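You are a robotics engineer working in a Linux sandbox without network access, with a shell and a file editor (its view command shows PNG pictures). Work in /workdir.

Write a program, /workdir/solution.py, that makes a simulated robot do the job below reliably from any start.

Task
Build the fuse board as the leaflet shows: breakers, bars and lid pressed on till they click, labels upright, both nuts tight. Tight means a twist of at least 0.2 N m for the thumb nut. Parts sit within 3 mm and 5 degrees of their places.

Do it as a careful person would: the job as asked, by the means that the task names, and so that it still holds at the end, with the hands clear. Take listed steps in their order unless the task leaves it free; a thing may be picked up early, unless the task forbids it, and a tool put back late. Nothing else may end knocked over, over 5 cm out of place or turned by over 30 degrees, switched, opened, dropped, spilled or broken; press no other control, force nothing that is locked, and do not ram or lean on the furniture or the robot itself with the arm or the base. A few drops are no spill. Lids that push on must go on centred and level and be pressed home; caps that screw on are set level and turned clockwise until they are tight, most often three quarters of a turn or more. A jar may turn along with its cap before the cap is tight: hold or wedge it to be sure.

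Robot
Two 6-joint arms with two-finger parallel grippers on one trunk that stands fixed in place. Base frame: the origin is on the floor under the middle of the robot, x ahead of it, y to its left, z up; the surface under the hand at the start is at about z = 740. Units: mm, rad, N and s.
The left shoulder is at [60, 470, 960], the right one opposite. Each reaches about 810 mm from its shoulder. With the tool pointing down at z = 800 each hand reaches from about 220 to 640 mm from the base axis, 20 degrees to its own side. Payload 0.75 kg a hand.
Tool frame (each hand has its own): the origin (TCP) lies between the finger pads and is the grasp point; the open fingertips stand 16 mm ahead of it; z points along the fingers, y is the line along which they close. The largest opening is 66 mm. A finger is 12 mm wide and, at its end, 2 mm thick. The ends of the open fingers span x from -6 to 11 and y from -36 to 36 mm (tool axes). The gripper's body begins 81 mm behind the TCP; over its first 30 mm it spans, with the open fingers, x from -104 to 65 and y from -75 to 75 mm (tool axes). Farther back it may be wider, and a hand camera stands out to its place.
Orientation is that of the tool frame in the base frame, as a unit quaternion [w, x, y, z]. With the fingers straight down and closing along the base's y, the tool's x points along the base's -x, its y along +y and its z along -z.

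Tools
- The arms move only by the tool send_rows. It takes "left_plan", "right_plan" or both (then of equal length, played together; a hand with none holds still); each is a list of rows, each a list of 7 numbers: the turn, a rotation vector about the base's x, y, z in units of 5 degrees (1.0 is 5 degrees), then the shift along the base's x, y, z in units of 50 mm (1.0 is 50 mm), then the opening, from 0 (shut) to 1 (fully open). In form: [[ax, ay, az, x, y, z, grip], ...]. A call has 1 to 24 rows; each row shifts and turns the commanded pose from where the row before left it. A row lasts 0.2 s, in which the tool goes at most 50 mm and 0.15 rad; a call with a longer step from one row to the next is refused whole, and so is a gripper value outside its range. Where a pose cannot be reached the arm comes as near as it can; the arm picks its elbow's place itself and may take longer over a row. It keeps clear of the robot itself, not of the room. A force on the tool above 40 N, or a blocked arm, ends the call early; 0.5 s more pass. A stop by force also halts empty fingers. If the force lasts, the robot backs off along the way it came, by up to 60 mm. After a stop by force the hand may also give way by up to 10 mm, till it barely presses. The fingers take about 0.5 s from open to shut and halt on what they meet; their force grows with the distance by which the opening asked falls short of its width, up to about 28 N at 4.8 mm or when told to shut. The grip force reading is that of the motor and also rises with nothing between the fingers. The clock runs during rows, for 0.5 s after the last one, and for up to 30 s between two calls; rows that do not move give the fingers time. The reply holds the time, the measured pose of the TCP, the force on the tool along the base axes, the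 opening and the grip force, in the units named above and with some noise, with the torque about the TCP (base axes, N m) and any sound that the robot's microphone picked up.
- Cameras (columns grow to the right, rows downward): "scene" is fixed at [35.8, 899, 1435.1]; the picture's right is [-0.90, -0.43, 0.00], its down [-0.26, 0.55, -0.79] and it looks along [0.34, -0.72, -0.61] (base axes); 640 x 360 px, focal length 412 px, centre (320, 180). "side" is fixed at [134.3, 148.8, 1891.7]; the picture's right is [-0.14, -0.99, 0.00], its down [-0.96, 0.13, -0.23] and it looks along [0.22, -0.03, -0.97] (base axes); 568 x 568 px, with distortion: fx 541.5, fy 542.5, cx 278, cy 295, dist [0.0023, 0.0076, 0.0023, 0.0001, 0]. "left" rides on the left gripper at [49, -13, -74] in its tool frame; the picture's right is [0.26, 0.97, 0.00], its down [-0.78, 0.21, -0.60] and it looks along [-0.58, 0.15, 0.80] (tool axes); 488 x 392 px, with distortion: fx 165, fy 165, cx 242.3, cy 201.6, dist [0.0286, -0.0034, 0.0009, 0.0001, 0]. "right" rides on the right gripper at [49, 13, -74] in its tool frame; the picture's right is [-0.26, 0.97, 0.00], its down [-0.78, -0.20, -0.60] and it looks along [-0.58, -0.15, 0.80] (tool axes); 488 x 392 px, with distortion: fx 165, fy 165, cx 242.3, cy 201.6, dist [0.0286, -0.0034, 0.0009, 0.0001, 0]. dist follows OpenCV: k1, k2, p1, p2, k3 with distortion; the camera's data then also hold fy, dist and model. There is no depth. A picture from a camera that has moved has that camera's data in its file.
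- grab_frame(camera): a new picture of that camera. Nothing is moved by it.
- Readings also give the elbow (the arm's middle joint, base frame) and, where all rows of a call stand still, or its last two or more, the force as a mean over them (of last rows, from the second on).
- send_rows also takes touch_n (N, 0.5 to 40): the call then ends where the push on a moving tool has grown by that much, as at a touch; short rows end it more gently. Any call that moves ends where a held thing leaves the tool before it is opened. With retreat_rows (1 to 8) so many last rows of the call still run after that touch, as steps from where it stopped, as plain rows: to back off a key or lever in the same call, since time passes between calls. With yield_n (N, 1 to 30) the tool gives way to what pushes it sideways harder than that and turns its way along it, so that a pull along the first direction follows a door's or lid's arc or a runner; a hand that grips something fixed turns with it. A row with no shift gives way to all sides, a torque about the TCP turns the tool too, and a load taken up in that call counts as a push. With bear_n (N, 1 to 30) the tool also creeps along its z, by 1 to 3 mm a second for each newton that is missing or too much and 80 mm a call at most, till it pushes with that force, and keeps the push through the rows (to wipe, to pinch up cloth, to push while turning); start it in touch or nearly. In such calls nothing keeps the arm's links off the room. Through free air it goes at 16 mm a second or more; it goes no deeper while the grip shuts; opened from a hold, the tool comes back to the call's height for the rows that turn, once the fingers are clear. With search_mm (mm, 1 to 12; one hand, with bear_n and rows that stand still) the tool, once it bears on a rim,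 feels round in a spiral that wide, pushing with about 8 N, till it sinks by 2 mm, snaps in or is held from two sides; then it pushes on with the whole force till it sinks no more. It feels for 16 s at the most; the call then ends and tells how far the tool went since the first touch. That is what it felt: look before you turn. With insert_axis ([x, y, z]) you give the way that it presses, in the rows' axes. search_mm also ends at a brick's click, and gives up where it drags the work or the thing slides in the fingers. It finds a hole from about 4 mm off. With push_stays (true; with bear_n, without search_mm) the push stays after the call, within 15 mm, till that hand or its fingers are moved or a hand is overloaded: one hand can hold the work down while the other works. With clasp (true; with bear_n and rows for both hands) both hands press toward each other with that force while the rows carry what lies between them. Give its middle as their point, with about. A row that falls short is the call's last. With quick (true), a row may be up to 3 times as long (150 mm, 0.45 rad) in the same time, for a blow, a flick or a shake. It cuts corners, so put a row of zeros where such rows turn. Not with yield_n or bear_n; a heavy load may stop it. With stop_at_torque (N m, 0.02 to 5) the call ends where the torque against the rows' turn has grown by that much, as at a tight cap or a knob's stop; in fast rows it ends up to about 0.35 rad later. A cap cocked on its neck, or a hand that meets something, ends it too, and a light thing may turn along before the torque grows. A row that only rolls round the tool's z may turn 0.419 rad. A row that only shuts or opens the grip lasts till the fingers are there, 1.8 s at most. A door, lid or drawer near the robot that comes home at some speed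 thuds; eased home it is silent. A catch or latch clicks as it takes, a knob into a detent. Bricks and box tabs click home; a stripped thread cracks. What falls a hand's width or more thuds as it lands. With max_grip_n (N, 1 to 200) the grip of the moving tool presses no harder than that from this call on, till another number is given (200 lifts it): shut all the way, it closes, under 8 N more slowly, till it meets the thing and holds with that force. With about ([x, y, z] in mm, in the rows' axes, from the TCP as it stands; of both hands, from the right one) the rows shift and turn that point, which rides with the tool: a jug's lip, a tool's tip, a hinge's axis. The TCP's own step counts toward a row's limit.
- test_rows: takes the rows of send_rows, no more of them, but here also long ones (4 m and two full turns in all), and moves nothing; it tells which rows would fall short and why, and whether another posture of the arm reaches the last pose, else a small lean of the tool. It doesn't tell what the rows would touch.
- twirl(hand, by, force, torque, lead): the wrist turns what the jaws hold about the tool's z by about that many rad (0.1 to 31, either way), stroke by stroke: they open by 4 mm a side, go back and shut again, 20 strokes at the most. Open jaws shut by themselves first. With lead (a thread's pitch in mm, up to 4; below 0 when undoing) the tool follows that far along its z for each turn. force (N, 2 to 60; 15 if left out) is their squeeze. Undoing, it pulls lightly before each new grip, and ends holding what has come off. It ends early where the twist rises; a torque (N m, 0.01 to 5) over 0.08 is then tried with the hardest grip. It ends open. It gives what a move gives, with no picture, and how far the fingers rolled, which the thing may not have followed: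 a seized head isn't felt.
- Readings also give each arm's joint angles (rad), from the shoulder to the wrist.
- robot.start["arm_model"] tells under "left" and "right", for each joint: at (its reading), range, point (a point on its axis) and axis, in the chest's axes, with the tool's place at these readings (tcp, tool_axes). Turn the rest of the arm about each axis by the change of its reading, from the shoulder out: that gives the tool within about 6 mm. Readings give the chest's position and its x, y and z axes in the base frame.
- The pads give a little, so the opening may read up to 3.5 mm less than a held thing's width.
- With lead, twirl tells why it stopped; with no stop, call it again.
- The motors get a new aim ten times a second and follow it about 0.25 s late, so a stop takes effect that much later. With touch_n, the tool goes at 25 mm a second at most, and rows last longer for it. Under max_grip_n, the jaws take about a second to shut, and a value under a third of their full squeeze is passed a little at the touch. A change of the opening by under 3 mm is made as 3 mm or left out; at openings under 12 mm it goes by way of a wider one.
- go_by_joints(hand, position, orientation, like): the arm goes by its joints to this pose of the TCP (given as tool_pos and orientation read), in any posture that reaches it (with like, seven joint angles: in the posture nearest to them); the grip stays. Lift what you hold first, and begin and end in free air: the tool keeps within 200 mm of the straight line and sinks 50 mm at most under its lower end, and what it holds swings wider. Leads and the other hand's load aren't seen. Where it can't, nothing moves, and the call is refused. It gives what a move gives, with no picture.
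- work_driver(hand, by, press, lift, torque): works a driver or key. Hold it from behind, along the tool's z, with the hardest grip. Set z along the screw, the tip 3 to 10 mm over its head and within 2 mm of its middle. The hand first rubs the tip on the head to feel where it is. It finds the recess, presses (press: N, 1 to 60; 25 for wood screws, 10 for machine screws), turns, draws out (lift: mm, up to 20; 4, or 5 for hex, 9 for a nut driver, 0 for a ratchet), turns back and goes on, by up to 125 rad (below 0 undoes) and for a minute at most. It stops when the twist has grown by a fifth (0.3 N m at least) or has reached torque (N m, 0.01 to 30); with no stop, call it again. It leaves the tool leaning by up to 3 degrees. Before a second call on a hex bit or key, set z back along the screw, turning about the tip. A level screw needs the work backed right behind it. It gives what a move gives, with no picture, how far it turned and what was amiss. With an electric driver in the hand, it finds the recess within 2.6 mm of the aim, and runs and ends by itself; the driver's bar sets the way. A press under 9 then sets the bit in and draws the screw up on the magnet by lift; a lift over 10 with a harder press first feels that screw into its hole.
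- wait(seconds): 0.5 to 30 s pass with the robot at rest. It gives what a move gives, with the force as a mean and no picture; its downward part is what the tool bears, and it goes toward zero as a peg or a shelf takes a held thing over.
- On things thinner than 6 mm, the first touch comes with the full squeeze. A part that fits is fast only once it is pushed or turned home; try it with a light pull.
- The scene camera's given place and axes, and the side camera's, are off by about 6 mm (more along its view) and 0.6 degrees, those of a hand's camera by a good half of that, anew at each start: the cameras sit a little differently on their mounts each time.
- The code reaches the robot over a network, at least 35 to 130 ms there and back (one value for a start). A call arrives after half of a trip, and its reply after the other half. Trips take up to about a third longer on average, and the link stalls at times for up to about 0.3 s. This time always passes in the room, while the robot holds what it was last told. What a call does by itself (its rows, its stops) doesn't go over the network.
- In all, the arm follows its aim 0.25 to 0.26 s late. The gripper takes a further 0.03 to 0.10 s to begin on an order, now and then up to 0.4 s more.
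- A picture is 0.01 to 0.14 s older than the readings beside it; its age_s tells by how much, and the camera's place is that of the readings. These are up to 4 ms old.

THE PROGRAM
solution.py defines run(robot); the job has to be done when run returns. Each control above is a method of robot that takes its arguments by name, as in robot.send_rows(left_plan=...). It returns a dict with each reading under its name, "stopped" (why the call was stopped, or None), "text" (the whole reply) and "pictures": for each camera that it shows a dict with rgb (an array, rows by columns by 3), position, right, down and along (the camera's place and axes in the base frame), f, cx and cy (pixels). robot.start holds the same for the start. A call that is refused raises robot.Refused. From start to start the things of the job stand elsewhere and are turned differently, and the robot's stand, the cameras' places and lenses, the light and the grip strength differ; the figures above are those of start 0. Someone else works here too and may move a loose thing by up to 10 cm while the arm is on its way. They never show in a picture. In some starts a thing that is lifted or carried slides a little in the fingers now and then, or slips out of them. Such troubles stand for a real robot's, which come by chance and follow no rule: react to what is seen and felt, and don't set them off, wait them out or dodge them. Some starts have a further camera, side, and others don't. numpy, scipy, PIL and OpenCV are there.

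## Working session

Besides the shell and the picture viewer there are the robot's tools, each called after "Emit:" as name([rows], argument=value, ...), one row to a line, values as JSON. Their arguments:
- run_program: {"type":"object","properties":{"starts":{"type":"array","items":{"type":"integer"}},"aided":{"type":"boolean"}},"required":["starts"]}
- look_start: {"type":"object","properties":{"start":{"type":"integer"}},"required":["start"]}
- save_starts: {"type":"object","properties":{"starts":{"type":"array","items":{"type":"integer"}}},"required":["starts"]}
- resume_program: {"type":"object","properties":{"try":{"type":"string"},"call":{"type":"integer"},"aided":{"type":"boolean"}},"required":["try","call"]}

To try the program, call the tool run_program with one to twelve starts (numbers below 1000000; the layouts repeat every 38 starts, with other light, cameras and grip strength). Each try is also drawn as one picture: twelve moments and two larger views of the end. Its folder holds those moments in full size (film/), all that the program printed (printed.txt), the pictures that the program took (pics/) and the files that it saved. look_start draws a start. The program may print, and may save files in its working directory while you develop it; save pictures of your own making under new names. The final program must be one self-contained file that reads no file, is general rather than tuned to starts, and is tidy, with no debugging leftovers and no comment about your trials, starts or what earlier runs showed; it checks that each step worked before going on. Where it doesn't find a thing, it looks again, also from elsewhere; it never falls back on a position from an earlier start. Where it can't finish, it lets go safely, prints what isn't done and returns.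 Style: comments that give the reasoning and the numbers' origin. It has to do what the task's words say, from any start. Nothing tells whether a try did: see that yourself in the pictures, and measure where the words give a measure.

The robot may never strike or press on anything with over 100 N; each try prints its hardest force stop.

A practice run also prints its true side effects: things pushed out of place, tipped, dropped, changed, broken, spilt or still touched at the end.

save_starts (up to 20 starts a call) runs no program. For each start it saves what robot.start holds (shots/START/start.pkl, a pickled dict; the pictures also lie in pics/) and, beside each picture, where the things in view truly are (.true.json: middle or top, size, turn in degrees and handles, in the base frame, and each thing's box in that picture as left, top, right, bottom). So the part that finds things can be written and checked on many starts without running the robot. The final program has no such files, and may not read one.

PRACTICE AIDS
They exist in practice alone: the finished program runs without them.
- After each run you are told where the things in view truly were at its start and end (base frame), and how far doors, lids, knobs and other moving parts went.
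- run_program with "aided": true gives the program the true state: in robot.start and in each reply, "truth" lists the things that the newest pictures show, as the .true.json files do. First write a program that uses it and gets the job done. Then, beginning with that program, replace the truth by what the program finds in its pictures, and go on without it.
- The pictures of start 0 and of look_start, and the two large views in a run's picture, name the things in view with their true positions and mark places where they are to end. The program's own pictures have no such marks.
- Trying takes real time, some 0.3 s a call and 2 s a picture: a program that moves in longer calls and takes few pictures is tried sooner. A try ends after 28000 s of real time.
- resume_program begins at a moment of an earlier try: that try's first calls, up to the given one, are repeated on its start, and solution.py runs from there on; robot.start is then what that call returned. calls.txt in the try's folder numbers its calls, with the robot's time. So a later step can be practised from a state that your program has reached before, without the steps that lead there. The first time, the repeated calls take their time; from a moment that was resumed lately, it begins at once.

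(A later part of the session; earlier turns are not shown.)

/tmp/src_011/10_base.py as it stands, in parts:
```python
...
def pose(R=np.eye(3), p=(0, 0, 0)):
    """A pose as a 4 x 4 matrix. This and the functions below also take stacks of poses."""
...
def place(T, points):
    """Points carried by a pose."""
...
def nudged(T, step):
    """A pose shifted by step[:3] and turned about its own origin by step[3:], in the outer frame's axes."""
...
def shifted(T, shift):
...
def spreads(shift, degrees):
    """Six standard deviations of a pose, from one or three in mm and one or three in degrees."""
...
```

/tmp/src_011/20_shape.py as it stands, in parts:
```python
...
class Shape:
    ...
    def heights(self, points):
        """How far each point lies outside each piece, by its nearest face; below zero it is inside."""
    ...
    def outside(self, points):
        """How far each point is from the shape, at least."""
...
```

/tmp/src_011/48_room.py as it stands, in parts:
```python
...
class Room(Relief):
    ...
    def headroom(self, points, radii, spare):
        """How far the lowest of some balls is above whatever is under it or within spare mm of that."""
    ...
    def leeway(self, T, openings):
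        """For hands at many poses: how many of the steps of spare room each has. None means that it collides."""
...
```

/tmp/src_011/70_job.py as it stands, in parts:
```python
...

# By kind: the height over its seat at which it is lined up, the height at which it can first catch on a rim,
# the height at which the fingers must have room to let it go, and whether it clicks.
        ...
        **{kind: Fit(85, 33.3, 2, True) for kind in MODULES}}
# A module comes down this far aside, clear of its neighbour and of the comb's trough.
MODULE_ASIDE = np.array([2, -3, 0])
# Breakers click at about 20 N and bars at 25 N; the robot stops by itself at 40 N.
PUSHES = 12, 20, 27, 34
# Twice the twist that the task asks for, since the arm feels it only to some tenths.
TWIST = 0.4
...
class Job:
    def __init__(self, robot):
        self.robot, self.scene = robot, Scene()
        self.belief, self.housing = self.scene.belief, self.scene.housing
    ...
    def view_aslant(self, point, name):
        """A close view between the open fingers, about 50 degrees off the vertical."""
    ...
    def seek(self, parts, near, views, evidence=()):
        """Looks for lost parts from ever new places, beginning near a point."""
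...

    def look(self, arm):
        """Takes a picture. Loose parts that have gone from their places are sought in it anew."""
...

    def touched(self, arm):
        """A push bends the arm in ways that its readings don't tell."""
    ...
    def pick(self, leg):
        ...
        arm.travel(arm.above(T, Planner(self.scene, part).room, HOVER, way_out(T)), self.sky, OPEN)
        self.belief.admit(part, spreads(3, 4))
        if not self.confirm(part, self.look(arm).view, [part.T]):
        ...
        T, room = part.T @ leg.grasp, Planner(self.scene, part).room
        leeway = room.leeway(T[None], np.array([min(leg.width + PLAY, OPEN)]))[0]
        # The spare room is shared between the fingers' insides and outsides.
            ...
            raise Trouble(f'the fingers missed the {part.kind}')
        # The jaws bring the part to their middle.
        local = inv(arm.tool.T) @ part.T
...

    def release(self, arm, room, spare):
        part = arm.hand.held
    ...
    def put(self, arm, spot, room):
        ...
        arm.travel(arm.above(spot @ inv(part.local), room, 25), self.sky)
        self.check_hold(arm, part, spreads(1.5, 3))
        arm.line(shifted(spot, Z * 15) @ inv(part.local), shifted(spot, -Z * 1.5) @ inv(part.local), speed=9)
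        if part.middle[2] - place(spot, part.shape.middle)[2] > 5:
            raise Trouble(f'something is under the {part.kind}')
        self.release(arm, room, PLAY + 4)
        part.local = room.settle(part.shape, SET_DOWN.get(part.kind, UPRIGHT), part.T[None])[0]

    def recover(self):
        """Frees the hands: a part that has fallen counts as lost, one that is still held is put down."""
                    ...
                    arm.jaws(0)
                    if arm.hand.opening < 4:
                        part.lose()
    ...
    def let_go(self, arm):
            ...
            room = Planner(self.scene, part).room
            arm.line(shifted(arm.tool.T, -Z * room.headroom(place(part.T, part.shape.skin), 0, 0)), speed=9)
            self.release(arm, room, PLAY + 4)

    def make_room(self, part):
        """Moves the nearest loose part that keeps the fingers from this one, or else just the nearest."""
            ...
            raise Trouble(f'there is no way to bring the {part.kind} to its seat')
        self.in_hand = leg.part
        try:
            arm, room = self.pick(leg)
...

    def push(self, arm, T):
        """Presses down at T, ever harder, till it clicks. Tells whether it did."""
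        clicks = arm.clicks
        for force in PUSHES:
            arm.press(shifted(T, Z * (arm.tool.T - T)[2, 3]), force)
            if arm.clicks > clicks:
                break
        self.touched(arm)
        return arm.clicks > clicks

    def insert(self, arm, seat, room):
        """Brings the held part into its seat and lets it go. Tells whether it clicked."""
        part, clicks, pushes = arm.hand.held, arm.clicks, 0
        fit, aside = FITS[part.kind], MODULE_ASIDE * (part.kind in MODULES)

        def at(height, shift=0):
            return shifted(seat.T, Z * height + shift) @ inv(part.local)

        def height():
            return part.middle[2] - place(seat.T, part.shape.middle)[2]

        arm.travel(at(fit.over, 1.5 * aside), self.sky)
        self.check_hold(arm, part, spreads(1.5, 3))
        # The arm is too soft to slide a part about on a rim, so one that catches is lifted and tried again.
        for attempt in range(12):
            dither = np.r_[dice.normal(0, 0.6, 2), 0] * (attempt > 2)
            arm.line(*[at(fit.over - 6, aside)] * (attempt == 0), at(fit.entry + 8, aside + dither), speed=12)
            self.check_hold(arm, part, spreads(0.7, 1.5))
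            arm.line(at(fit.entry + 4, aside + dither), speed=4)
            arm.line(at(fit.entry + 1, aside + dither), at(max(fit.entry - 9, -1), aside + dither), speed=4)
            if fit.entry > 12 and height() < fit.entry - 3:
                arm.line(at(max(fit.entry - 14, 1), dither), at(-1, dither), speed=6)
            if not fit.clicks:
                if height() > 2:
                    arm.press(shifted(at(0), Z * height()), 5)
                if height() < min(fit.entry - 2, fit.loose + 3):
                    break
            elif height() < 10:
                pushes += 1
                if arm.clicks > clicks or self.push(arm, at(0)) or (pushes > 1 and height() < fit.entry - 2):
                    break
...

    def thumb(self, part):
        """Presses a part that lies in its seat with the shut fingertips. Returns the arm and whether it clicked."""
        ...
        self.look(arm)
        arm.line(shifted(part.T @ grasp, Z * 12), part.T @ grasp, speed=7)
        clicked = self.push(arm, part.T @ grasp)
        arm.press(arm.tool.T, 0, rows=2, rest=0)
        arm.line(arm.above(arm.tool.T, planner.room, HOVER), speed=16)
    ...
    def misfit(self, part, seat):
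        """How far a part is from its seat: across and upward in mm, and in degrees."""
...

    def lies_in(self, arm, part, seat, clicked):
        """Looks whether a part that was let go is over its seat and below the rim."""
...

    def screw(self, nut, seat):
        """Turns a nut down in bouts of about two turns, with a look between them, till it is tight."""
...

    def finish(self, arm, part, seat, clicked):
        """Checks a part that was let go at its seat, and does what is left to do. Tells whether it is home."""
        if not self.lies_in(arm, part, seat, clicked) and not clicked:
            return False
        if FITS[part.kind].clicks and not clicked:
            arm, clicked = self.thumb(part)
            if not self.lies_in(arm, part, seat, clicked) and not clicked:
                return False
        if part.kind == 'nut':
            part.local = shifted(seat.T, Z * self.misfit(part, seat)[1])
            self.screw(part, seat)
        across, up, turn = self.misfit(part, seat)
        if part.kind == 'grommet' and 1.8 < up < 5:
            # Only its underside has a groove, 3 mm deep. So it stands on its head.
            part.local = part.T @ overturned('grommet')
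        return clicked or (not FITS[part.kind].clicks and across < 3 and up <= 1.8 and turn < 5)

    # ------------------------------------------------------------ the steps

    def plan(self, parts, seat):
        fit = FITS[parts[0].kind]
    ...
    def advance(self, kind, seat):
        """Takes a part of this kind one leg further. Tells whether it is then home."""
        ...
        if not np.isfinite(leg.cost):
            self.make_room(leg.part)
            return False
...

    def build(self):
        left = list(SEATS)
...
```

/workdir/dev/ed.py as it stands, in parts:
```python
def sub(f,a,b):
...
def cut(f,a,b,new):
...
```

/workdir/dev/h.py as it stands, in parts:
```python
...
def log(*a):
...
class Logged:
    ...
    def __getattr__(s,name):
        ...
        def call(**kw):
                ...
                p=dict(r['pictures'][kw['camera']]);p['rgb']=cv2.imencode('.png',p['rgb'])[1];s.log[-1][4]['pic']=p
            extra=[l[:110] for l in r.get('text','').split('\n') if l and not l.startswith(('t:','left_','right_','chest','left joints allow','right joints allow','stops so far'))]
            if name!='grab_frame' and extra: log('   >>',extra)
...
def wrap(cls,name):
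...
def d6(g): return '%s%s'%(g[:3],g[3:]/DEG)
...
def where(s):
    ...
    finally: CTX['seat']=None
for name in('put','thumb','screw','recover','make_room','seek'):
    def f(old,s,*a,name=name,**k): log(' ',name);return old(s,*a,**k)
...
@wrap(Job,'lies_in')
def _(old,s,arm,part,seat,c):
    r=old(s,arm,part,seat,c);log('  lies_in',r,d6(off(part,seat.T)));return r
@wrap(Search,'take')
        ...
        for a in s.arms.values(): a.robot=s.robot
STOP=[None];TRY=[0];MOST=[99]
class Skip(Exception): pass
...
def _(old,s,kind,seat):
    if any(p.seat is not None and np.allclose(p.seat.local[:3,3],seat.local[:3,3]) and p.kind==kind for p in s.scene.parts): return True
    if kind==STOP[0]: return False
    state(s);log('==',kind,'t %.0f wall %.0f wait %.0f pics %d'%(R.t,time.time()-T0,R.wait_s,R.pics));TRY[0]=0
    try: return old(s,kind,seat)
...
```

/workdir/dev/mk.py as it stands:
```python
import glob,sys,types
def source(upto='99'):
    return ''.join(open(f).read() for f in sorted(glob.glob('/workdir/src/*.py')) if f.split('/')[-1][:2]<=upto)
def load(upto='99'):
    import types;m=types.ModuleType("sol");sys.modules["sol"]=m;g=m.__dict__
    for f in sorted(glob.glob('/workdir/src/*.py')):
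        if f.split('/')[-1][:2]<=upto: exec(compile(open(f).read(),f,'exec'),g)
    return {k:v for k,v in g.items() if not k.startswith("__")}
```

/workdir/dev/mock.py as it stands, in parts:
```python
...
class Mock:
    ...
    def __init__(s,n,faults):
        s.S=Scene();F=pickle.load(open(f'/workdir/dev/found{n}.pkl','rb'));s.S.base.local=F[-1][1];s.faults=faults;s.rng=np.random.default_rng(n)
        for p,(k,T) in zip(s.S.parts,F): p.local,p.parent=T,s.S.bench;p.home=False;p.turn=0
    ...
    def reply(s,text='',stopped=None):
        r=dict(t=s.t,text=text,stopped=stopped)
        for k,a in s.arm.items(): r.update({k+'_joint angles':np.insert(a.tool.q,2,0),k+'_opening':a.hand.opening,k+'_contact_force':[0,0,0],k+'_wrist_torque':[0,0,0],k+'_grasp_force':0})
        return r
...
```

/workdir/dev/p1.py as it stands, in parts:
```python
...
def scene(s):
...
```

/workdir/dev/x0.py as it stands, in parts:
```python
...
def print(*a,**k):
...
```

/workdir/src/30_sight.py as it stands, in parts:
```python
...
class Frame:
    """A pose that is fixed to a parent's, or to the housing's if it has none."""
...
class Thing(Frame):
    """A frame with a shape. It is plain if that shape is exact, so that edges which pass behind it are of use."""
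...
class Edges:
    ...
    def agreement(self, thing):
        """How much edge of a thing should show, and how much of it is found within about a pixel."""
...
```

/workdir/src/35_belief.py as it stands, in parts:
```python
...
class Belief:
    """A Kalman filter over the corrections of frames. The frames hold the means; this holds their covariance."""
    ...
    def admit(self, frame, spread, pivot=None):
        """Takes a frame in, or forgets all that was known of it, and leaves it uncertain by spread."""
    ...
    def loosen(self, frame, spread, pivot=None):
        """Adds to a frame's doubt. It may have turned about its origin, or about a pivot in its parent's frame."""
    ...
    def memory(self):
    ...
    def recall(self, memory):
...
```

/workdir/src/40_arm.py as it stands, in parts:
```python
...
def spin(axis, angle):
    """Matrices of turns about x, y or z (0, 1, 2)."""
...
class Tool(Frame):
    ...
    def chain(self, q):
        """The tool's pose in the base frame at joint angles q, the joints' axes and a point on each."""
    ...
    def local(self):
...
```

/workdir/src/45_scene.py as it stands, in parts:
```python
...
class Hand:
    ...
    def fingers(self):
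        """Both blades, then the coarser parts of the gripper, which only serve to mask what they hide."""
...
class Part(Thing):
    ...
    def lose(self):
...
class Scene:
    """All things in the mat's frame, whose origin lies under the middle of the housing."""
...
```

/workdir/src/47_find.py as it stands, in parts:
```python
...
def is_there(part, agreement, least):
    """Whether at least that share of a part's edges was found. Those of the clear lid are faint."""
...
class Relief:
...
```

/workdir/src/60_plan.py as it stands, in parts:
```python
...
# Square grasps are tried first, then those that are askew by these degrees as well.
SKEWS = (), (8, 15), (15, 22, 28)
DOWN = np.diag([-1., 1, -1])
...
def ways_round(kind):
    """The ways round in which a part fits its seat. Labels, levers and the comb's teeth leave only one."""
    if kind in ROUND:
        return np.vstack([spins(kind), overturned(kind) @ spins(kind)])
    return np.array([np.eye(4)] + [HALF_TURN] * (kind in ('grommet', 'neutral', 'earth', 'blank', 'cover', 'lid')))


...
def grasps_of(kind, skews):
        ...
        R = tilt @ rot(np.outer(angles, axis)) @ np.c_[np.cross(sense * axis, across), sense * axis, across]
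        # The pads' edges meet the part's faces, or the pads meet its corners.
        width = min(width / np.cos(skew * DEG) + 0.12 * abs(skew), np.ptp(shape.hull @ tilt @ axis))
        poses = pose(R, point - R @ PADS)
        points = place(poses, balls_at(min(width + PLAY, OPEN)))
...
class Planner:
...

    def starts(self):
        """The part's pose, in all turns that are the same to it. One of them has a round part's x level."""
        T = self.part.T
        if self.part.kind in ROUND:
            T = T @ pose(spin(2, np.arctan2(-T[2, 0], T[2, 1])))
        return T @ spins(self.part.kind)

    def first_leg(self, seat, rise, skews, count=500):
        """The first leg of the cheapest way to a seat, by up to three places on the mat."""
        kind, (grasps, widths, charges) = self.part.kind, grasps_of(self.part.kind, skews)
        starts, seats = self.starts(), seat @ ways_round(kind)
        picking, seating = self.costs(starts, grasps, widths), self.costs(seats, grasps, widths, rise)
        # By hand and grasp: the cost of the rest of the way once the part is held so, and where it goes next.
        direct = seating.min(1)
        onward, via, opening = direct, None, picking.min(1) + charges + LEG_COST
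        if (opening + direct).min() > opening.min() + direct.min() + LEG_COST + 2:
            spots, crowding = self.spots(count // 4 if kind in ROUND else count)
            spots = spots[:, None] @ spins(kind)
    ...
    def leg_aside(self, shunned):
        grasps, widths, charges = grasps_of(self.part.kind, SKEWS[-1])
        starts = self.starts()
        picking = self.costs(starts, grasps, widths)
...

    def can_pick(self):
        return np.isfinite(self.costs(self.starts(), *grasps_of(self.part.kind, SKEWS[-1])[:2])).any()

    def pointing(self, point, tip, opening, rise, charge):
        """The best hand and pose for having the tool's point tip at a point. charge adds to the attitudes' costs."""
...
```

```bash
cd /workdir && cat > /tmp/e3.py <<'E'
from ed import *
# ---- plan
sub('60_plan.py',"SKEWS = (), (8, 15), (15, 22, 28)","SKEWS = (), (8, 15), (8, 15, 22, 28)")
cut('60_plan.py',"        # The pads' edges meet the part's faces, or","        poses = pose(R, point - R @ PADS)",'''        # The pads, 10 mm wide, meet the part's corners, or their edges meet its faces. Friction holds to 30 degrees.
        cornerwise, edgewise = np.ptp(shape.hull @ tilt @ axis), width / np.cos(skew * DEG) + 0.18 * abs(skew)
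        if skew and edgewise < cornerwise and abs(skew) + np.arctan(10 / width) / DEG > 30:
            continue
        width = min(cornerwise, edgewise)
''')
sub('60_plan.py','''    if kind in ROUND:
        return np.vstack([spins(kind), overturned(kind) @ spins(kind)])
    return np.array([np.eye(4)] + [HALF_TURN] * (kind in ('grommet', 'neutral', 'earth', 'blank', 'cover', 'lid')))
''','''    return np.vstack([spins(kind)] + [[HALF_TURN]] * (kind in ('grommet', 'neutral', 'earth', 'blank', 'cover', 'lid')))
''')
cut('60_plan.py','    def starts(self):','    def first_leg(','''    def starts(self):
        """The part's pose, in all turns that are the same to it. One of them has a round part's x level."""
        T, kind = self.part.T, self.part.kind
        if kind not in ROUND:
            return T[None]
        T = T @ pose(spin(2, np.arctan2(-T[2, 0], T[2, 1])))
        return np.vstack([T @ spins(kind), T @ overturned(kind) @ spins(kind)])

    def grasps(self, skews):
        """The part's grasps with their widths, and their costs by hand: more for those like one that failed."""
        grasps, widths, charges = grasps_of(self.part.kind, skews)
        charges = np.tile(charges, (2, 1))
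        for name, failed in self.part.failed:
            charges[self.names.index(name)] += 3 * ((grasps[:, :3, :3] * failed[:3, :3]).sum((1, 2)) > 2.85)
        return grasps, widths, charges

''')
sub('60_plan.py',"kind, (grasps, widths, charges) = self.part.kind, grasps_of(self.part.kind, skews)","kind, (grasps, widths, charges) = self.part.kind, self.grasps(skews)")
sub('60_plan.py',"grasps, widths, charges = grasps_of(self.part.kind, SKEWS[-1])\n        starts","grasps, widths, charges = self.grasps(SKEWS[1])\n        starts")
cut('60_plan.py','    def can_pick(self):','    def pointing(','''    def can_hold(self, poses, rise):
        """Whether a hand can hold the part at one of some poses."""
        return np.isfinite(self.costs(poses, *self.grasps(SKEWS[-1])[:2], rise)).any()

''')
# ---- job
cut('70_job.py','# By kind: the height','# A module comes down','''# By kind, in mm over the seat: where it is lined up, where it can first catch on a rim, below which it is surely
# past that rim, and where the fingers must have room to let it go. Then whether it clicks.
Fit = collections.namedtuple('Fit', 'over entry inside loose clicks')
FITS = {'grommet': Fit(45, 23, 16, 2, False), 'comb': Fit(42, 8.3, 6, 3, False), 'sleeve': Fit(75, 53, 49, 2, False),
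        'cover': Fit(45, 13, 6.5, 2, False), 'nut': Fit(35, 10.6, 9.3, 7, False), 'lid': Fit(36, 5.1, 8, 2, True),
        **{kind: Fit(34, 8.8, 6.5, 3, True) for kind in ('neutral', 'earth')},
        **{kind: Fit(85, 33.3, 28, 2, True) for kind in MODULES}}
''')
sub('70_job.py','PUSHES = 12, 20, 27, 34','PUSHES = 12, 20, 27, 33, 39')
sub('70_job.py','robot, Scene()','robot, Scene(robot.start)')
cut('70_job.py','    def look(self, arm):','    def touched(','''    def search(self, view, unknown):
        """A search in one view for some parts, with all other things in their places."""
        search = Search(self.scene, [Evidence(view)], fallen=True)
        search.explain([thing for thing in self.scene.things if thing not in unknown])
        return search

    def look(self, arm):
        """Takes a picture. Parts that are lost, or have gone from their places, are sought in it."""
        edges = arm.look()
        doubtful = [part for part in self.scene.loose if part is not self.in_hand
                    and edges.agreement(part)[1] < 0.25 * edges.agreement(part)[0] - 5]
        if doubtful or self.scene.lost:
            search = self.search(edges.view, doubtful)
            for part in doubtful:
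                if search.judge(part)[0] < 0:
                    part.lose()
            search.find(self.scene.lost, (0.55,))
        return edges

    def confirm(self, part, edges, *guesses):
        """Tells whether a picture shows a part about where it is thought to be, or at one of some other poses.
        If not, the part is sought in all of the picture."""
        search, T = self.search(edges.view, [part]), part.T
        if is_there(part, edges.agreement(part), 0.5) and search.judge(part)[0] > 0 and (search.likeliest(part) == T).all():
            return True
        part.lose()
        if any(search.judge(Thing(part.kind, guess))[0] > 0 and search.take(part, guess, 0.45) for guess in (T, *guesses)):
            return True
        search.find([part])
        return False

    def check_hold(self, arm):
        """Looks how the part now lies in the fingers. That it has slid far is believed only if it fits clearly better."""
        part, belief = arm.hand.held, self.belief
        if arm.hand.opening < EMPTY:
            raise Trouble(f'the {part.kind} is no longer in the hand')
        belief.loosen(part, spreads((0.7, 0.2, 0.7), (0.6, 1.2, 0.6)), PADS)
        edges = self.look(arm)
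        (shown, matched), before = edges.agreement(part), belief.memory()
        if matched < 0.65 * shown:
            belief.loosen(part, spreads((5, 1, 5), (4, 12, 4)), PADS)
            belief.seek(edges.view, self.scene.things, [part], 0.8)
            shown, again = belief.fit([edges.view], self.scene.things, [part])[0].agreement(part)
            if again < max(1.2 * matched + 3, 0.35 * shown):
                belief.recall(before)

''')
cut('70_job.py',"        self.belief.admit(part, spreads(3, 4))","        leeway = room.leeway(",'''        self.belief.loosen(part, spreads((2, 2, 0), (0, 0, 3)))
        if (not self.confirm(part, self.look(arm))
                or (np.abs(gap(T, part.T @ leg.grasp)) > spreads(10, 12)).any()):
            raise Trouble(f'the {part.kind} is not where it was')
        T, room = part.T @ leg.grasp, Planner(self.scene, part).room
''')
cut('70_job.py',"        # The jaws bring the part","    def release(",'''        # The jaws bring the part to their middle and square to the pads; along them it stays as it lay.
        planned, axis = leg.grasp @ pose(p=PADS), leg.grasp[:3, 1]
        shift, turn = gap(planned, inv(part.T) @ arm.tool.T @ pose(p=PADS)).reshape(2, 3)
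        part.local = pose(p=PADS) @ inv(nudged(planned, np.r_[shift - axis * (axis @ shift), axis * (axis @ turn)]))
        part.parent, arm.hand.held = arm.tool, part
        self.belief.admit(part, spreads((0.8, 0.4, 0.8), (0.6, 1, 0.6)), PADS)
        return arm, room

''')
sub('70_job.py','''        self.check_hold(arm, part, spreads(1.5, 3))
        arm.line(shifted(spot, Z * 15) @ inv(part.local), shifted(spot, -Z * 1.5) @ inv(part.local), speed=9)
''','''        self.check_hold(arm)
        if Planner(self.scene, part).room.headroom(place(spot, part.shape.skin), 0, 0) < -3:
            raise Trouble(f'the place for the {part.kind} is taken')
        arm.line(*shifted(spot, np.outer((15, -1.5), Z)) @ inv(part.local), speed=9, touch=True)
''')
sub('70_job.py','''UPRIGHT), part.T[None])[0]
''','''UPRIGHT), part.T[None])[0]
        self.belief.admit(part, RESTING)
''')
sub('70_job.py','arm.hand.opening < 4:','arm.hand.opening < EMPTY:')
sub('70_job.py','''# Twice the twist''','''# Shut on nothing, the jaws read less than this; the thinnest hold is 7 mm.
EMPTY = 3
# Twice the twist''')
sub('70_job.py',"0, 0)), speed=9)","0, 0)), speed=9, touch=True)")
cut('70_job.py','    def make_room(self, part):','        self.in_hand = leg.part\n        try:','''    def make_room(self, part, seat):
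        """Moves a loose part that keeps the fingers from this one or from its seat, or else just the nearest."""
        planner, fit = Planner(self.scene, part), FITS[part.kind]
        seats = shifted(seat.T, Z * fit.loose) @ ways_round(part.kind)
        poses, rise = (planner.starts(), HOVER) if planner.can_hold(seats, fit.over) else (seats, fit.over)
        point, freeing = place(poses[0], part.shape.middle), []
        others = sorted((other for other in self.scene.loose if other is not part),
                        key=lambda other: other.shape.outside(place(inv(other.T), point)[None])[0])[:5]
        for other in others:
            T, other.local = other.local, None
            freeing += [other] * int(Planner(self.scene, part).can_hold(poses, rise))
            other.local = T
        for other in freeing + others * (poses is not seats):
            with contextlib.suppress(Trouble):
                leg = Planner(self.scene, other).leg_aside(point)
                break
        else:
            raise Trouble(f'no hand can bring the {part.kind} to its seat')
''')
cut('70_job.py','    def push(self, arm, T):','    def thumb(','''    def push(self, arm, T):
        """Presses down at T, ever harder, till it clicks or the hand has slid past it. Tells whether it clicked."""
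        clicks = arm.clicks
        try:
            for force in PUSHES:
                height = (arm.tool.T - T)[2, 3]
                if arm.clicks > clicks or height < -4 or arm.load > 33:
                    break
                arm.press(shifted(T, Z * height), force)
        except Trouble as trouble:
            if 'force' not in str(trouble):
                raise
        self.touched(arm)
        return arm.clicks > clicks

    def insert(self, arm, seat, room):
        """Brings the held part into its seat and lets it go. Tells whether it clicked."""
        part, clicks, aim = arm.hand.held, arm.clicks, np.zeros(3)
        fit, aside = FITS[part.kind], MODULE_ASIDE * (part.kind in MODULES)

        def off():
            return (part.T - seat.T)[:3, 3]

        def at(height, shift=0):
            # To turn the wrist for an error that moves no corner by 0.6 mm would do more harm than good.
            near = norm(gap(part.T, seat.T)[3:]) * part.shape.radius < 0.6
            return pose((part if near else seat).T[:3, :3], seat.T[:3, 3] + Z * height + shift) @ inv(part.local)

        # The arm is too soft to slide a part about on a rim, so one that catches is lifted and tried again.
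        for attempt in range(14):
            if attempt and arm.in_step:
                arm.line(shifted(arm.tool.T, Z * (fit.entry + 9 - off()[2])), at(fit.entry + 11, aside + aim), speed=12)
            else:
                arm.travel(at(fit.over, 1.5 * aside), self.sky)
                self.check_hold(arm)
                arm.line(at(fit.over - 6, aside), at(fit.entry + 9, aside + aim), speed=12)
            self.check_hold(arm)
            arm.line(at(fit.entry + 5, aside + aim), speed=4)
            if norm((off() - aside - aim)[:2]) > 1.1:
                arm.line(at(fit.entry + 3, aside + aim), speed=4)
            arm.line(at(fit.entry + 1, aside + aim), at(max(fit.entry - 10, -1), aside + aim), speed=4, touch=True)
            # A caught part slides a little. The next try starts half that way back, and further out on a spiral.
            spiral = spin(2, 2.4 * attempt) @ X * 0.45 * np.sqrt(attempt + 1)
            aim = spiral + np.clip(aside + aim - off(), -3, 3) * (0.5, 0.5, 0)
            if off()[2] < fit.inside:
                # A module would click anywhere along the rail, so it goes down till its place there is right.
                for _ in range(4 if part.kind in MODULES else int(fit.entry > 12)):
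                    arm.line(at(max(fit.entry - 14, 1)), at(-1), speed=6, touch=True)
                    if abs(off()[1]) < 1.5:
                        break
                if fit.clicks and off()[2] < 9 and (arm.clicks > clicks or self.push(arm, at(0))):
                    break
                if not fit.clicks and off()[2] > 2:
                    arm.press(shifted(at(0), Z * off()[2]), 5)
                if part.shape.radius > 25:
                    # With one end caught, a long part turns in the fingers, which then go down as if it were in.
                    self.touched(arm)
                    self.check_hold(arm)
                if off()[2] < fit.loose + 3 and norm(gap(part.T, seat.T)[3:5]) * part.shape.radius < 2.5:
                    break
            self.touched(arm)
        else:
            raise Trouble(f'the {part.kind} does not go into its seat')
        self.release(arm, room, PLAY + 1)
        return arm.clicks > clicks

''')
sub('70_job.py',"part.T @ grasp, speed=7)","part.T @ grasp, speed=7, touch=True)")
sub('70_job.py','''        clicked = self.push(arm, part.T @ grasp)
''','''        clicked = self.push(arm, shifted(part.T @ grasp, -Z * 5))
''')
cut('70_job.py','    def lies_in(','    def screw(','''    def lies_in(self, arm, part, seat):
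        """Looks whether a part that was let go is over its seat and below the rim."""
        self.confirm(part, self.look(arm), seat.T)
        if part.local is None:
            raise Trouble(f'the {part.kind} is not to be seen at its seat')
        if part.kind != 'nut' and self.misfit(part, seat)[1] > 1:
            # A picture from above tells little of heights.
            self.belief.loosen(part, spreads((0, 0, 1.5), 0))
            self.look(self.view_aslant(part.middle, arm.name))
        across, up, turn = self.misfit(part, seat)
        return across < 3 and turn < 8 and up < max(FITS[part.kind].inside, FITS[part.kind].loose + 4)

''')
cut('70_job.py','    def finish(','    # ------------------------------------------------------------ the steps','''    def finish(self, arm, part, seat, clicked):
        """Checks a part that was let go at its seat, and does what is left to do. Tells whether it is home."""
        if not clicked and not self.lies_in(arm, part, seat):
            return False
        if FITS[part.kind].clicks:
            if not clicked:
                arm, clicked = self.thumb(part)
            if not clicked:
                self.lies_in(arm, part, seat)
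            return clicked
        if part.kind == 'nut':
            part.local = shifted(seat.T, Z * self.misfit(part, seat)[1])
            self.screw(part, seat)
        across, up, turn = self.misfit(part, seat)
        if part.kind == 'grommet' and 1.8 < up < 5:
            # Only its underside has a groove, 3 mm deep. So it stands on its head.
            part.local = part.T @ overturned('grommet')
        return across < 3 and up <= (1.8 if part.kind == 'grommet' else 2.5) and turn < 5

''')
cut('70_job.py','            self.make_room(leg.part)','    def build(','''            self.make_room(leg.part, seat)
            return False
        part = self.in_hand = leg.part
        # Unless this leg works, another grasp is liked better next time.
        part.failed.append((leg.hand, leg.grasp))
        arm, room = self.pick(leg)
        if not leg.last:
            self.put(arm, leg.goal, room)
            part.failed.pop()
            return False
        seat = Frame(min(seat.local @ ways_round(kind), key=lambda T: norm(gap(T, leg.goal)[3:])), self.housing)
        if not self.finish(arm, part, seat, self.insert(arm, seat, room)):
            return False
        part.local, part.parent, part.seat = seat.local, self.housing, seat
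        self.belief.admit(part, spreads((0.5, 1, 0.5), 0.5))
        return True

    def mount(self, kind, seat):
        self.in_hand = None
        for _ in range(16):
            try:
                if self.advance(kind, seat):
                    return True
            except Trouble as trouble:
                print(f'{kind}: {trouble}')
                self.recover()
        return False

''')
# ---- dev
H='/workdir/dev/h.py'
sub(H,'''def _(old,s,arm,part,seat,c):
    r=old(s,arm,part,seat,c);''','''def _(old,s,arm,part,seat):
    r=old(s,arm,part,seat);''')
sub(H,"""    if any(p.seat is not None and np.allclose(p.seat.local[:3,3],seat.local[:3,3]) and p.kind==kind for p in s.scene.parts): return True
""","""    if any(p.seat is not None and np.allclose(p.seat.local[:3,3],seat.local[:3,3]) and p.kind==kind for p in s.scene.parts): return True
    if ONLY and kind not in ONLY: return True
""")
sub(H,"STOP=[None];","ONLY=set();START=int(os.getcwd().split('start')[-1]) if 'start' in os.getcwd() else -1;STOP=[None];")
sub(H,"extra=[l[:110] for l","s.log[-1][4]['text']=[l for l in r.get('text','').split('\\n') if not l.startswith(('t:','left_','right_','chest'))];extra=[l[:130] for l")
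sub(H,"for name in('put',","""@wrap(Job,'check_hold')
def _(old,s,arm):
    p=arm.hand.held;f=Belief.recall;k=[];g=Belief.seek;L=[]
    Belief.recall=lambda *a:(k.append('r'),f(*a))[1];Belief.seek=lambda *a,**kw:(k.append('s'),L.append(p.local),g(*a,**kw))[2]
    L0=p.local
    try: old(s,arm)
    finally: Belief.recall,Belief.seek=f,g
    d=lambda A:d6(gap(A@pose(p=place(inv(L0),PADS)),p.local@pose(p=place(inv(L0),PADS))))
    log('    hold',d(L0),'WIDE'+where(s) if k and k[-1]=='s' else '')
for name in('put',""")
M='/workdir/dev/mock.py'
sub(M,"s.S=Scene();","s.S=Scene(lib0.load(n));")
sub(M,"        for k,a in s.arm.items(): r.update({","        for k,a in s.arm.items(): T=a.tool.chain(a.tool.q)[0];r.update({k+'_tool_pos':T[:3,3],k+'_orientation':np.roll(Rotation.from_matrix(T[:3,:3]).as_quat(),1),")
E
./py /tmp/e3.py && cd dev && (timeout 560 ../py mock.py 1 0 540 > /tmp/m1.txt 2>&1 & timeout 560 ../py mock.py 14 1 540 > /tmp/m14.txt 2>&1; wait); tail -n 30 /tmp/m1.txt /tmp/m14.txt; grep -c . /tmp/mock1/out.txt
```

```text
==> /tmp/m1.txt <==
615 nut: the nut is not to be seen at its seat
668 nut: no nut is to be seen
720 nut: no nut is to be seen
775 nut: no nut is to be seen
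828 nut: no nut is to be seen
881 nut: no nut is to be seen
935 nut: no nut is to be seen
989 nut: no nut is to be seen
1044 nut: no nut is to be seen
1095 ~~^^^^^^^^^^^^^^^^^^^^
  File "/workdir/src/45_scene.py", line 119, in see
    edges = belief.fit([view], self.things, sought)[0]
            ~~~~~~~~~~^^^^^^^^^^^^^^^^^^^^^^^^^^^^^
  File "/workdir/src/35_belief.py", line 93, in fit
    edges = [Edges(view, things, sought) for view in views]
             ~~~~~^^^^^^^^^^^^^^^^^^^^^^
  File "/workdir/src/30_sight.py", line 188, in __init__
    trace(cast, np.vstack([slopes, slopes - aside, slopes + aside])))
    ~~~~~^^^^^^^^^^^^^^^^^^^^^^^^^^^^^^^^^^^^^^^^^^^^^^^^^^^^^^^^^^^
  File "/workdir/src/30_sight.py", line 150, in trace
    reach = offsets[p, :faces] / np.where(np.abs(rate) < 1e-9, 1e-9, rate)
                                          ~~~~~~^^^^^^
  File "/workdir/dev/h.py", line 124, in alarm
    def alarm(*a): raise KeyboardInterrupt('watchdog')
                   ^^^^^^^^^^^^^^^^^^^^^^^^^^^^^^^^^^^
KeyboardInterrupt: watchdog

1095 end t 1783 wall 541 wait 273 pics 286

==> /tmp/m14.txt <==
22 grommet: the grommet is not where it was
48 grommet: the right arm fell short: the held thing left the tool
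94 e "/workdir/dev/h.py", line 26, in <lambda>
    old=getattr(cls,name);setattr(cls,name,lambda *a,**k:f(old,*a,**k))
                                                         ~^^^^^^^^^^^^
  File "/workdir/dev/h.py", line 68, in _
    try: r=old(s,arm,seat,room);log('  inserted',r);return r
           ~~~^^^^^^^^^^^^^^^^^
  File "/workdir/src/70_job.py", line 301, in insert
    self.check_hold(arm)
    ~~~~~~~~~~~~~~~^^^^^
  File "/workdir/dev/h.py", line 26, in <lambda>
    old=getattr(cls,name);setattr(cls,name,lambda *a,**k:f(old,*a,**k))
                                                         ~^^^^^^^^^^^^
  File "/workdir/dev/h.py", line 78, in _
    log('    hold',d(L0),'WIDE'+where(s) if k and k[-1]=='s' else '')
                                ~~~~~^^^
  File "/workdir/dev/h.py", line 42, in where
    p=s.hand.held
      ^^^^^^
AttributeError: 'Job' object has no attribute 'hand'

94 end t 108 wall 76 wait 27 pics 25
731
```

```bash
cd /workdir; wc -l src/*; cat dev/h.py
```

```text
    84 src/10_base.py
   116 src/20_shape.py
   121 src/25_parts.py
   283 src/30_sight.py
   133 src/35_belief.py
   117 src/40_arm.py
   144 src/45_scene.py
   287 src/47_find.py
    59 src/48_room.py
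   189 src/50_motion.py
   205 src/60_plan.py
   496 src/70_job.py
  2234 total
"dev harness: logs, overlays, watchdog, saved states"
import sys,os,time,pickle,signal,traceback,builtins,json;sys.path[:0]=['/workdir/dev','/workdir']
import mk,vw,ov;globals().update(mk.load());sol=sys.modules['sol']
np.set_printoptions(precision=1,suppress=True,linewidth=220)
OUT=None;T0=time.time();R=None;J=None
def log(*a):
    global OUT
    OUT=OUT or open('out.txt','w');builtins.print('%4d'%R.n,*a,file=OUT,flush=True)
def say(*a): log('!!',*a);builtins.print(R.n,*a)
sol.print=say
class Logged:
    def __init__(s,robot,n=0): s.r=robot;s.start=robot.start;s.Refused=robot.Refused;s.log=[];s.n=n;s.pics=0;s.wait_s=0;s.t=0
    def __getattr__(s,name):
        f=getattr(s.r,name)
        def call(**kw):
            t=time.time();r=f(**kw);s.wait_s+=time.time()-t;s.n+=1;s.t=r.get('t',s.t);s.pics+=name=='grab_frame'
            s.log.append((s.n,name,kw,{k:v for k,v in r.items() if k not in('text','pictures')},{}))
            if name=='grab_frame':
                p=dict(r['pictures'][kw['camera']]);p['rgb']=cv2.imencode('.png',p['rgb'])[1];s.log[-1][4]['pic']=p
            s.log[-1][4]['text']=[l for l in r.get('text','').split('\n') if not l.startswith(('t:','left_','right_','chest'))];extra=[l[:130] for l in r.get('text','').split('\n') if l and not l.startswith(('t:','left_','right_','chest','left joints allow','right joints allow','stops so far'))]
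            if name!='grab_frame' and extra: log('   >>',extra)
            return r
        return call
def wrap(cls,name):
    def deco(f):
        old=getattr(cls,name);setattr(cls,name,lambda *a,**k:f(old,*a,**k))
    return deco
def d6(g): return '%s%s'%(g[:3],g[3:]/DEG)
def lean(T): return int(np.arccos(-T[2,2].clip(-1,1))/DEG+.5)
def off(part,T): return np.r_[part.middle-place(T,part.shape.middle),gap(T,part.T)[3:]]
CTX={'seat':None};SPOT=[]
@wrap(Arm,'send')
def _(old,s,aims,*a,**k):
    q0,a0=s.tool.q.copy(),s.aim.copy()
    try: old(s,aims,*a,**k)
    finally:
        if R.log: R.log[-1][4].update(arm=s.name,q0=q0,a0=a0,aims=aims,q=s.tool.q.copy(),way=s.way.copy(),bias=s.bias.copy(),held=s.hand.held and s.hand.held.kind,step=s.in_step)
@wrap(Arm,'follow')
def _(old,s,path,*a,**k):
    old(s,path,*a,**k);R.log[-1][4].update(wanted=path[-1],by=sys._getframe(2).f_code.co_name)
def where(s):
    p=s.hand.held
    return ' part '+d6(off(p,CTX['seat'].T)) if p and CTX['seat'] else ''
@wrap(Arm,'line')
def _(old,s,*stops,**k):
    old(s,*stops,**k);log('    line err',-gap(s.tool.T,stops[-1])[:3],where(s))
@wrap(Arm,'press')
def _(old,s,T,force,**k):
    old(s,T,force,**k)
    if force: log('    press',force,'F',s.reply[s.name+'_contact_force'],'z %.1f'%s.tool.T[2,3],where(s))
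@wrap(Arm,'twist')
def _(old,s,poses,torque):
    r=old(s,poses,torque);log('    twist',r,'%d deg'%(5*len(poses)-5),'lean',lean(poses[0]),'err',-gap(s.tool.T,poses[-1])[:3],'M',np.array(s.reply[s.name+'_wrist_torque'])*10,s.hand.opening);return r
@wrap(Arm,'look')
def _(old,s):
    p=J.in_hand;T=p.T if p and p.local is not None else None;H=s.tool.T;e=old(s);txt=''
    if T is not None:
        a=e.agreement(p);txt='%s %d/%d moved %s'%(p.kind,a[1],a[0],d6(off(p,T)))
    log('   look',s.name[0],'fixed %.2f'%s.scene.share(e),'hand',gap(H,s.tool.T)[:3],txt,where(s))
    os.makedirs('ov',exist_ok=True);cv2.imwrite('ov/%04d.jpg'%R.n,ov.overlay(e.view,e,2)[...,::-1],[1,88]);return e
@wrap(Job,'pick')
def _(old,s,leg):
    log(' pick',leg.part.kind,leg.hand,'cost %.0f'%leg.cost,'at',leg.part.middle,'tilt',180-lean(leg.start),'w %.0f'%leg.width,'pad',place(leg.grasp,PADS),'lean',lean(leg.start@leg.grasp),'>',lean(leg.goal@leg.grasp),'to',leg.goal[:3,3],leg.last)
    r=old(s,leg);log('    holds',r[0].hand.opening,r[0].reply[r[0].name+'_grasp_force']);return r
@wrap(Job,'insert')
def _(old,s,arm,seat,room):
    CTX['seat']=seat
    try: r=old(s,arm,seat,room);log('  inserted',r);return r
    finally: CTX['seat']=None
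@wrap(Job,'check_hold')
def _(old,s,arm):
    p=arm.hand.held;f=Belief.recall;k=[];g=Belief.seek;L=[]
    Belief.recall=lambda *a:(k.append('r'),f(*a))[1];Belief.seek=lambda *a,**kw:(k.append('s'),L.append(p.local),g(*a,**kw))[2]
    L0=p.local
    try: old(s,arm)
    finally: Belief.recall,Belief.seek=f,g
    d=lambda A:d6(gap(A@pose(p=place(inv(L0),PADS)),p.local@pose(p=place(inv(L0),PADS))))
    log('    hold',d(L0),'WIDE'+where(s) if k and k[-1]=='s' else '')
for name in('put','thumb','screw','recover','make_room','seek'):
    def f(old,s,*a,name=name,**k): log(' ',name);return old(s,*a,**k)
    wrap(Job,name)(f)
@wrap(Job,'lies_in')
def _(old,s,arm,part,seat):
    r=old(s,arm,part,seat);log('  lies_in',r,d6(off(part,seat.T)));return r
@wrap(Search,'take')
def _(old,s,part,T,least):
    f=Belief.fit;keep=[]
    def fit(b,*a,**k): keep.append(f(b,*a,**k));return keep[-1]
    Belief.fit=fit
    try: r=old(s,part,T,least)
    finally: Belief.fit=f
    if len(s.evidence)<5:
        L,part.local=part.local,part.local if r else T;a=sum(e.agreement(part) for e in keep[-1]);j=s.judge(part)
        log('    take',part.kind,r,part.middle,'%d/%d'%(a[1],a[0]),'gain %d/%d'%(j[0],j[1]),d6(off(part,T)));part.local=L
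    return r
@wrap(Job,'survey')
def _(old,s):
    old(s);log('base',s.scene.base.T[:3,3],' | '.join('%s %s t%d'%(p.kind,p.middle.round().astype(int).tolist(),180-lean(p.T)) if p.local is not None else p.kind+' LOST' for p in s.scene.parts))
    pickle.dump([(p.kind,p.local) for p in s.scene.parts]+[('base',s.scene.base.local)],open('found.pkl','wb'))
    lost=[p.kind for p in s.scene.parts if p.local is None]
    if lost: say('lost after survey',lost)
def state(s):
    keep=s.robot,s.sky;s.robot=s.sky=None
    for a in s.arms.values(): a.robot=None
    try: os.makedirs('st',exist_ok=True);pickle.dump(s,open('st/%d.pkl'%R.n,'wb'))
    finally:
        s.robot,s.sky=keep
        for a in s.arms.values(): a.robot=s.robot
ONLY=set();START=int(os.getcwd().split('start')[-1]) if 'start' in os.getcwd() else -1;STOP=[None];TRY=[0];MOST=[99]
class Skip(Exception): pass
@wrap(Job,'advance')
def _(old,s,*a):
    TRY[0]+=1
    if TRY[0]>MOST[0]: raise Skip()
    return old(s,*a)
@wrap(Job,'mount')
def _(old,s,kind,seat):
    if any(p.seat is not None and np.allclose(p.seat.local[:3,3],seat.local[:3,3]) and p.kind==kind for p in s.scene.parts): return True
    if ONLY and kind not in ONLY: return True
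    if kind==STOP[0]: return False
    state(s);log('==',kind,'t %.0f wall %.0f wait %.0f pics %d'%(R.t,time.time()-T0,R.wait_s,R.pics));TRY[0]=0
    try: return old(s,kind,seat)
    except Skip: say('SKIPPED',kind);s.recover();return True
def alarm(*a): raise KeyboardInterrupt('watchdog')
def main(robot,limit=3300,resume=None,body=None):
    global R,J
    R=Logged(robot);signal.signal(signal.SIGALRM,alarm);signal.alarm(limit)
    try:
        if resume:
            R.n=int(os.path.basename(resume)[:-4]);J=pickle.load(open(resume,'rb'));J.robot=R;J.survey=lambda:None
            for a in J.arms.values(): a.robot=R
            J.sky=Room(J.scene.hazards+[Thing('clutter',np.eye(4))]);Job.survey=lambda s:None;del J.survey
        else: J=Job(R)
        (body or Job.build)(J)
    except BaseException: say(traceback.format_exc()[-900:])
    finally:
        signal.alarm(0);pickle.dump(R.log,open('log.pkl','wb'));say('end t %.0f wall %.0f wait %.0f pics %d'%(R.t,time.time()-T0,R.wait_s,R.pics))
```

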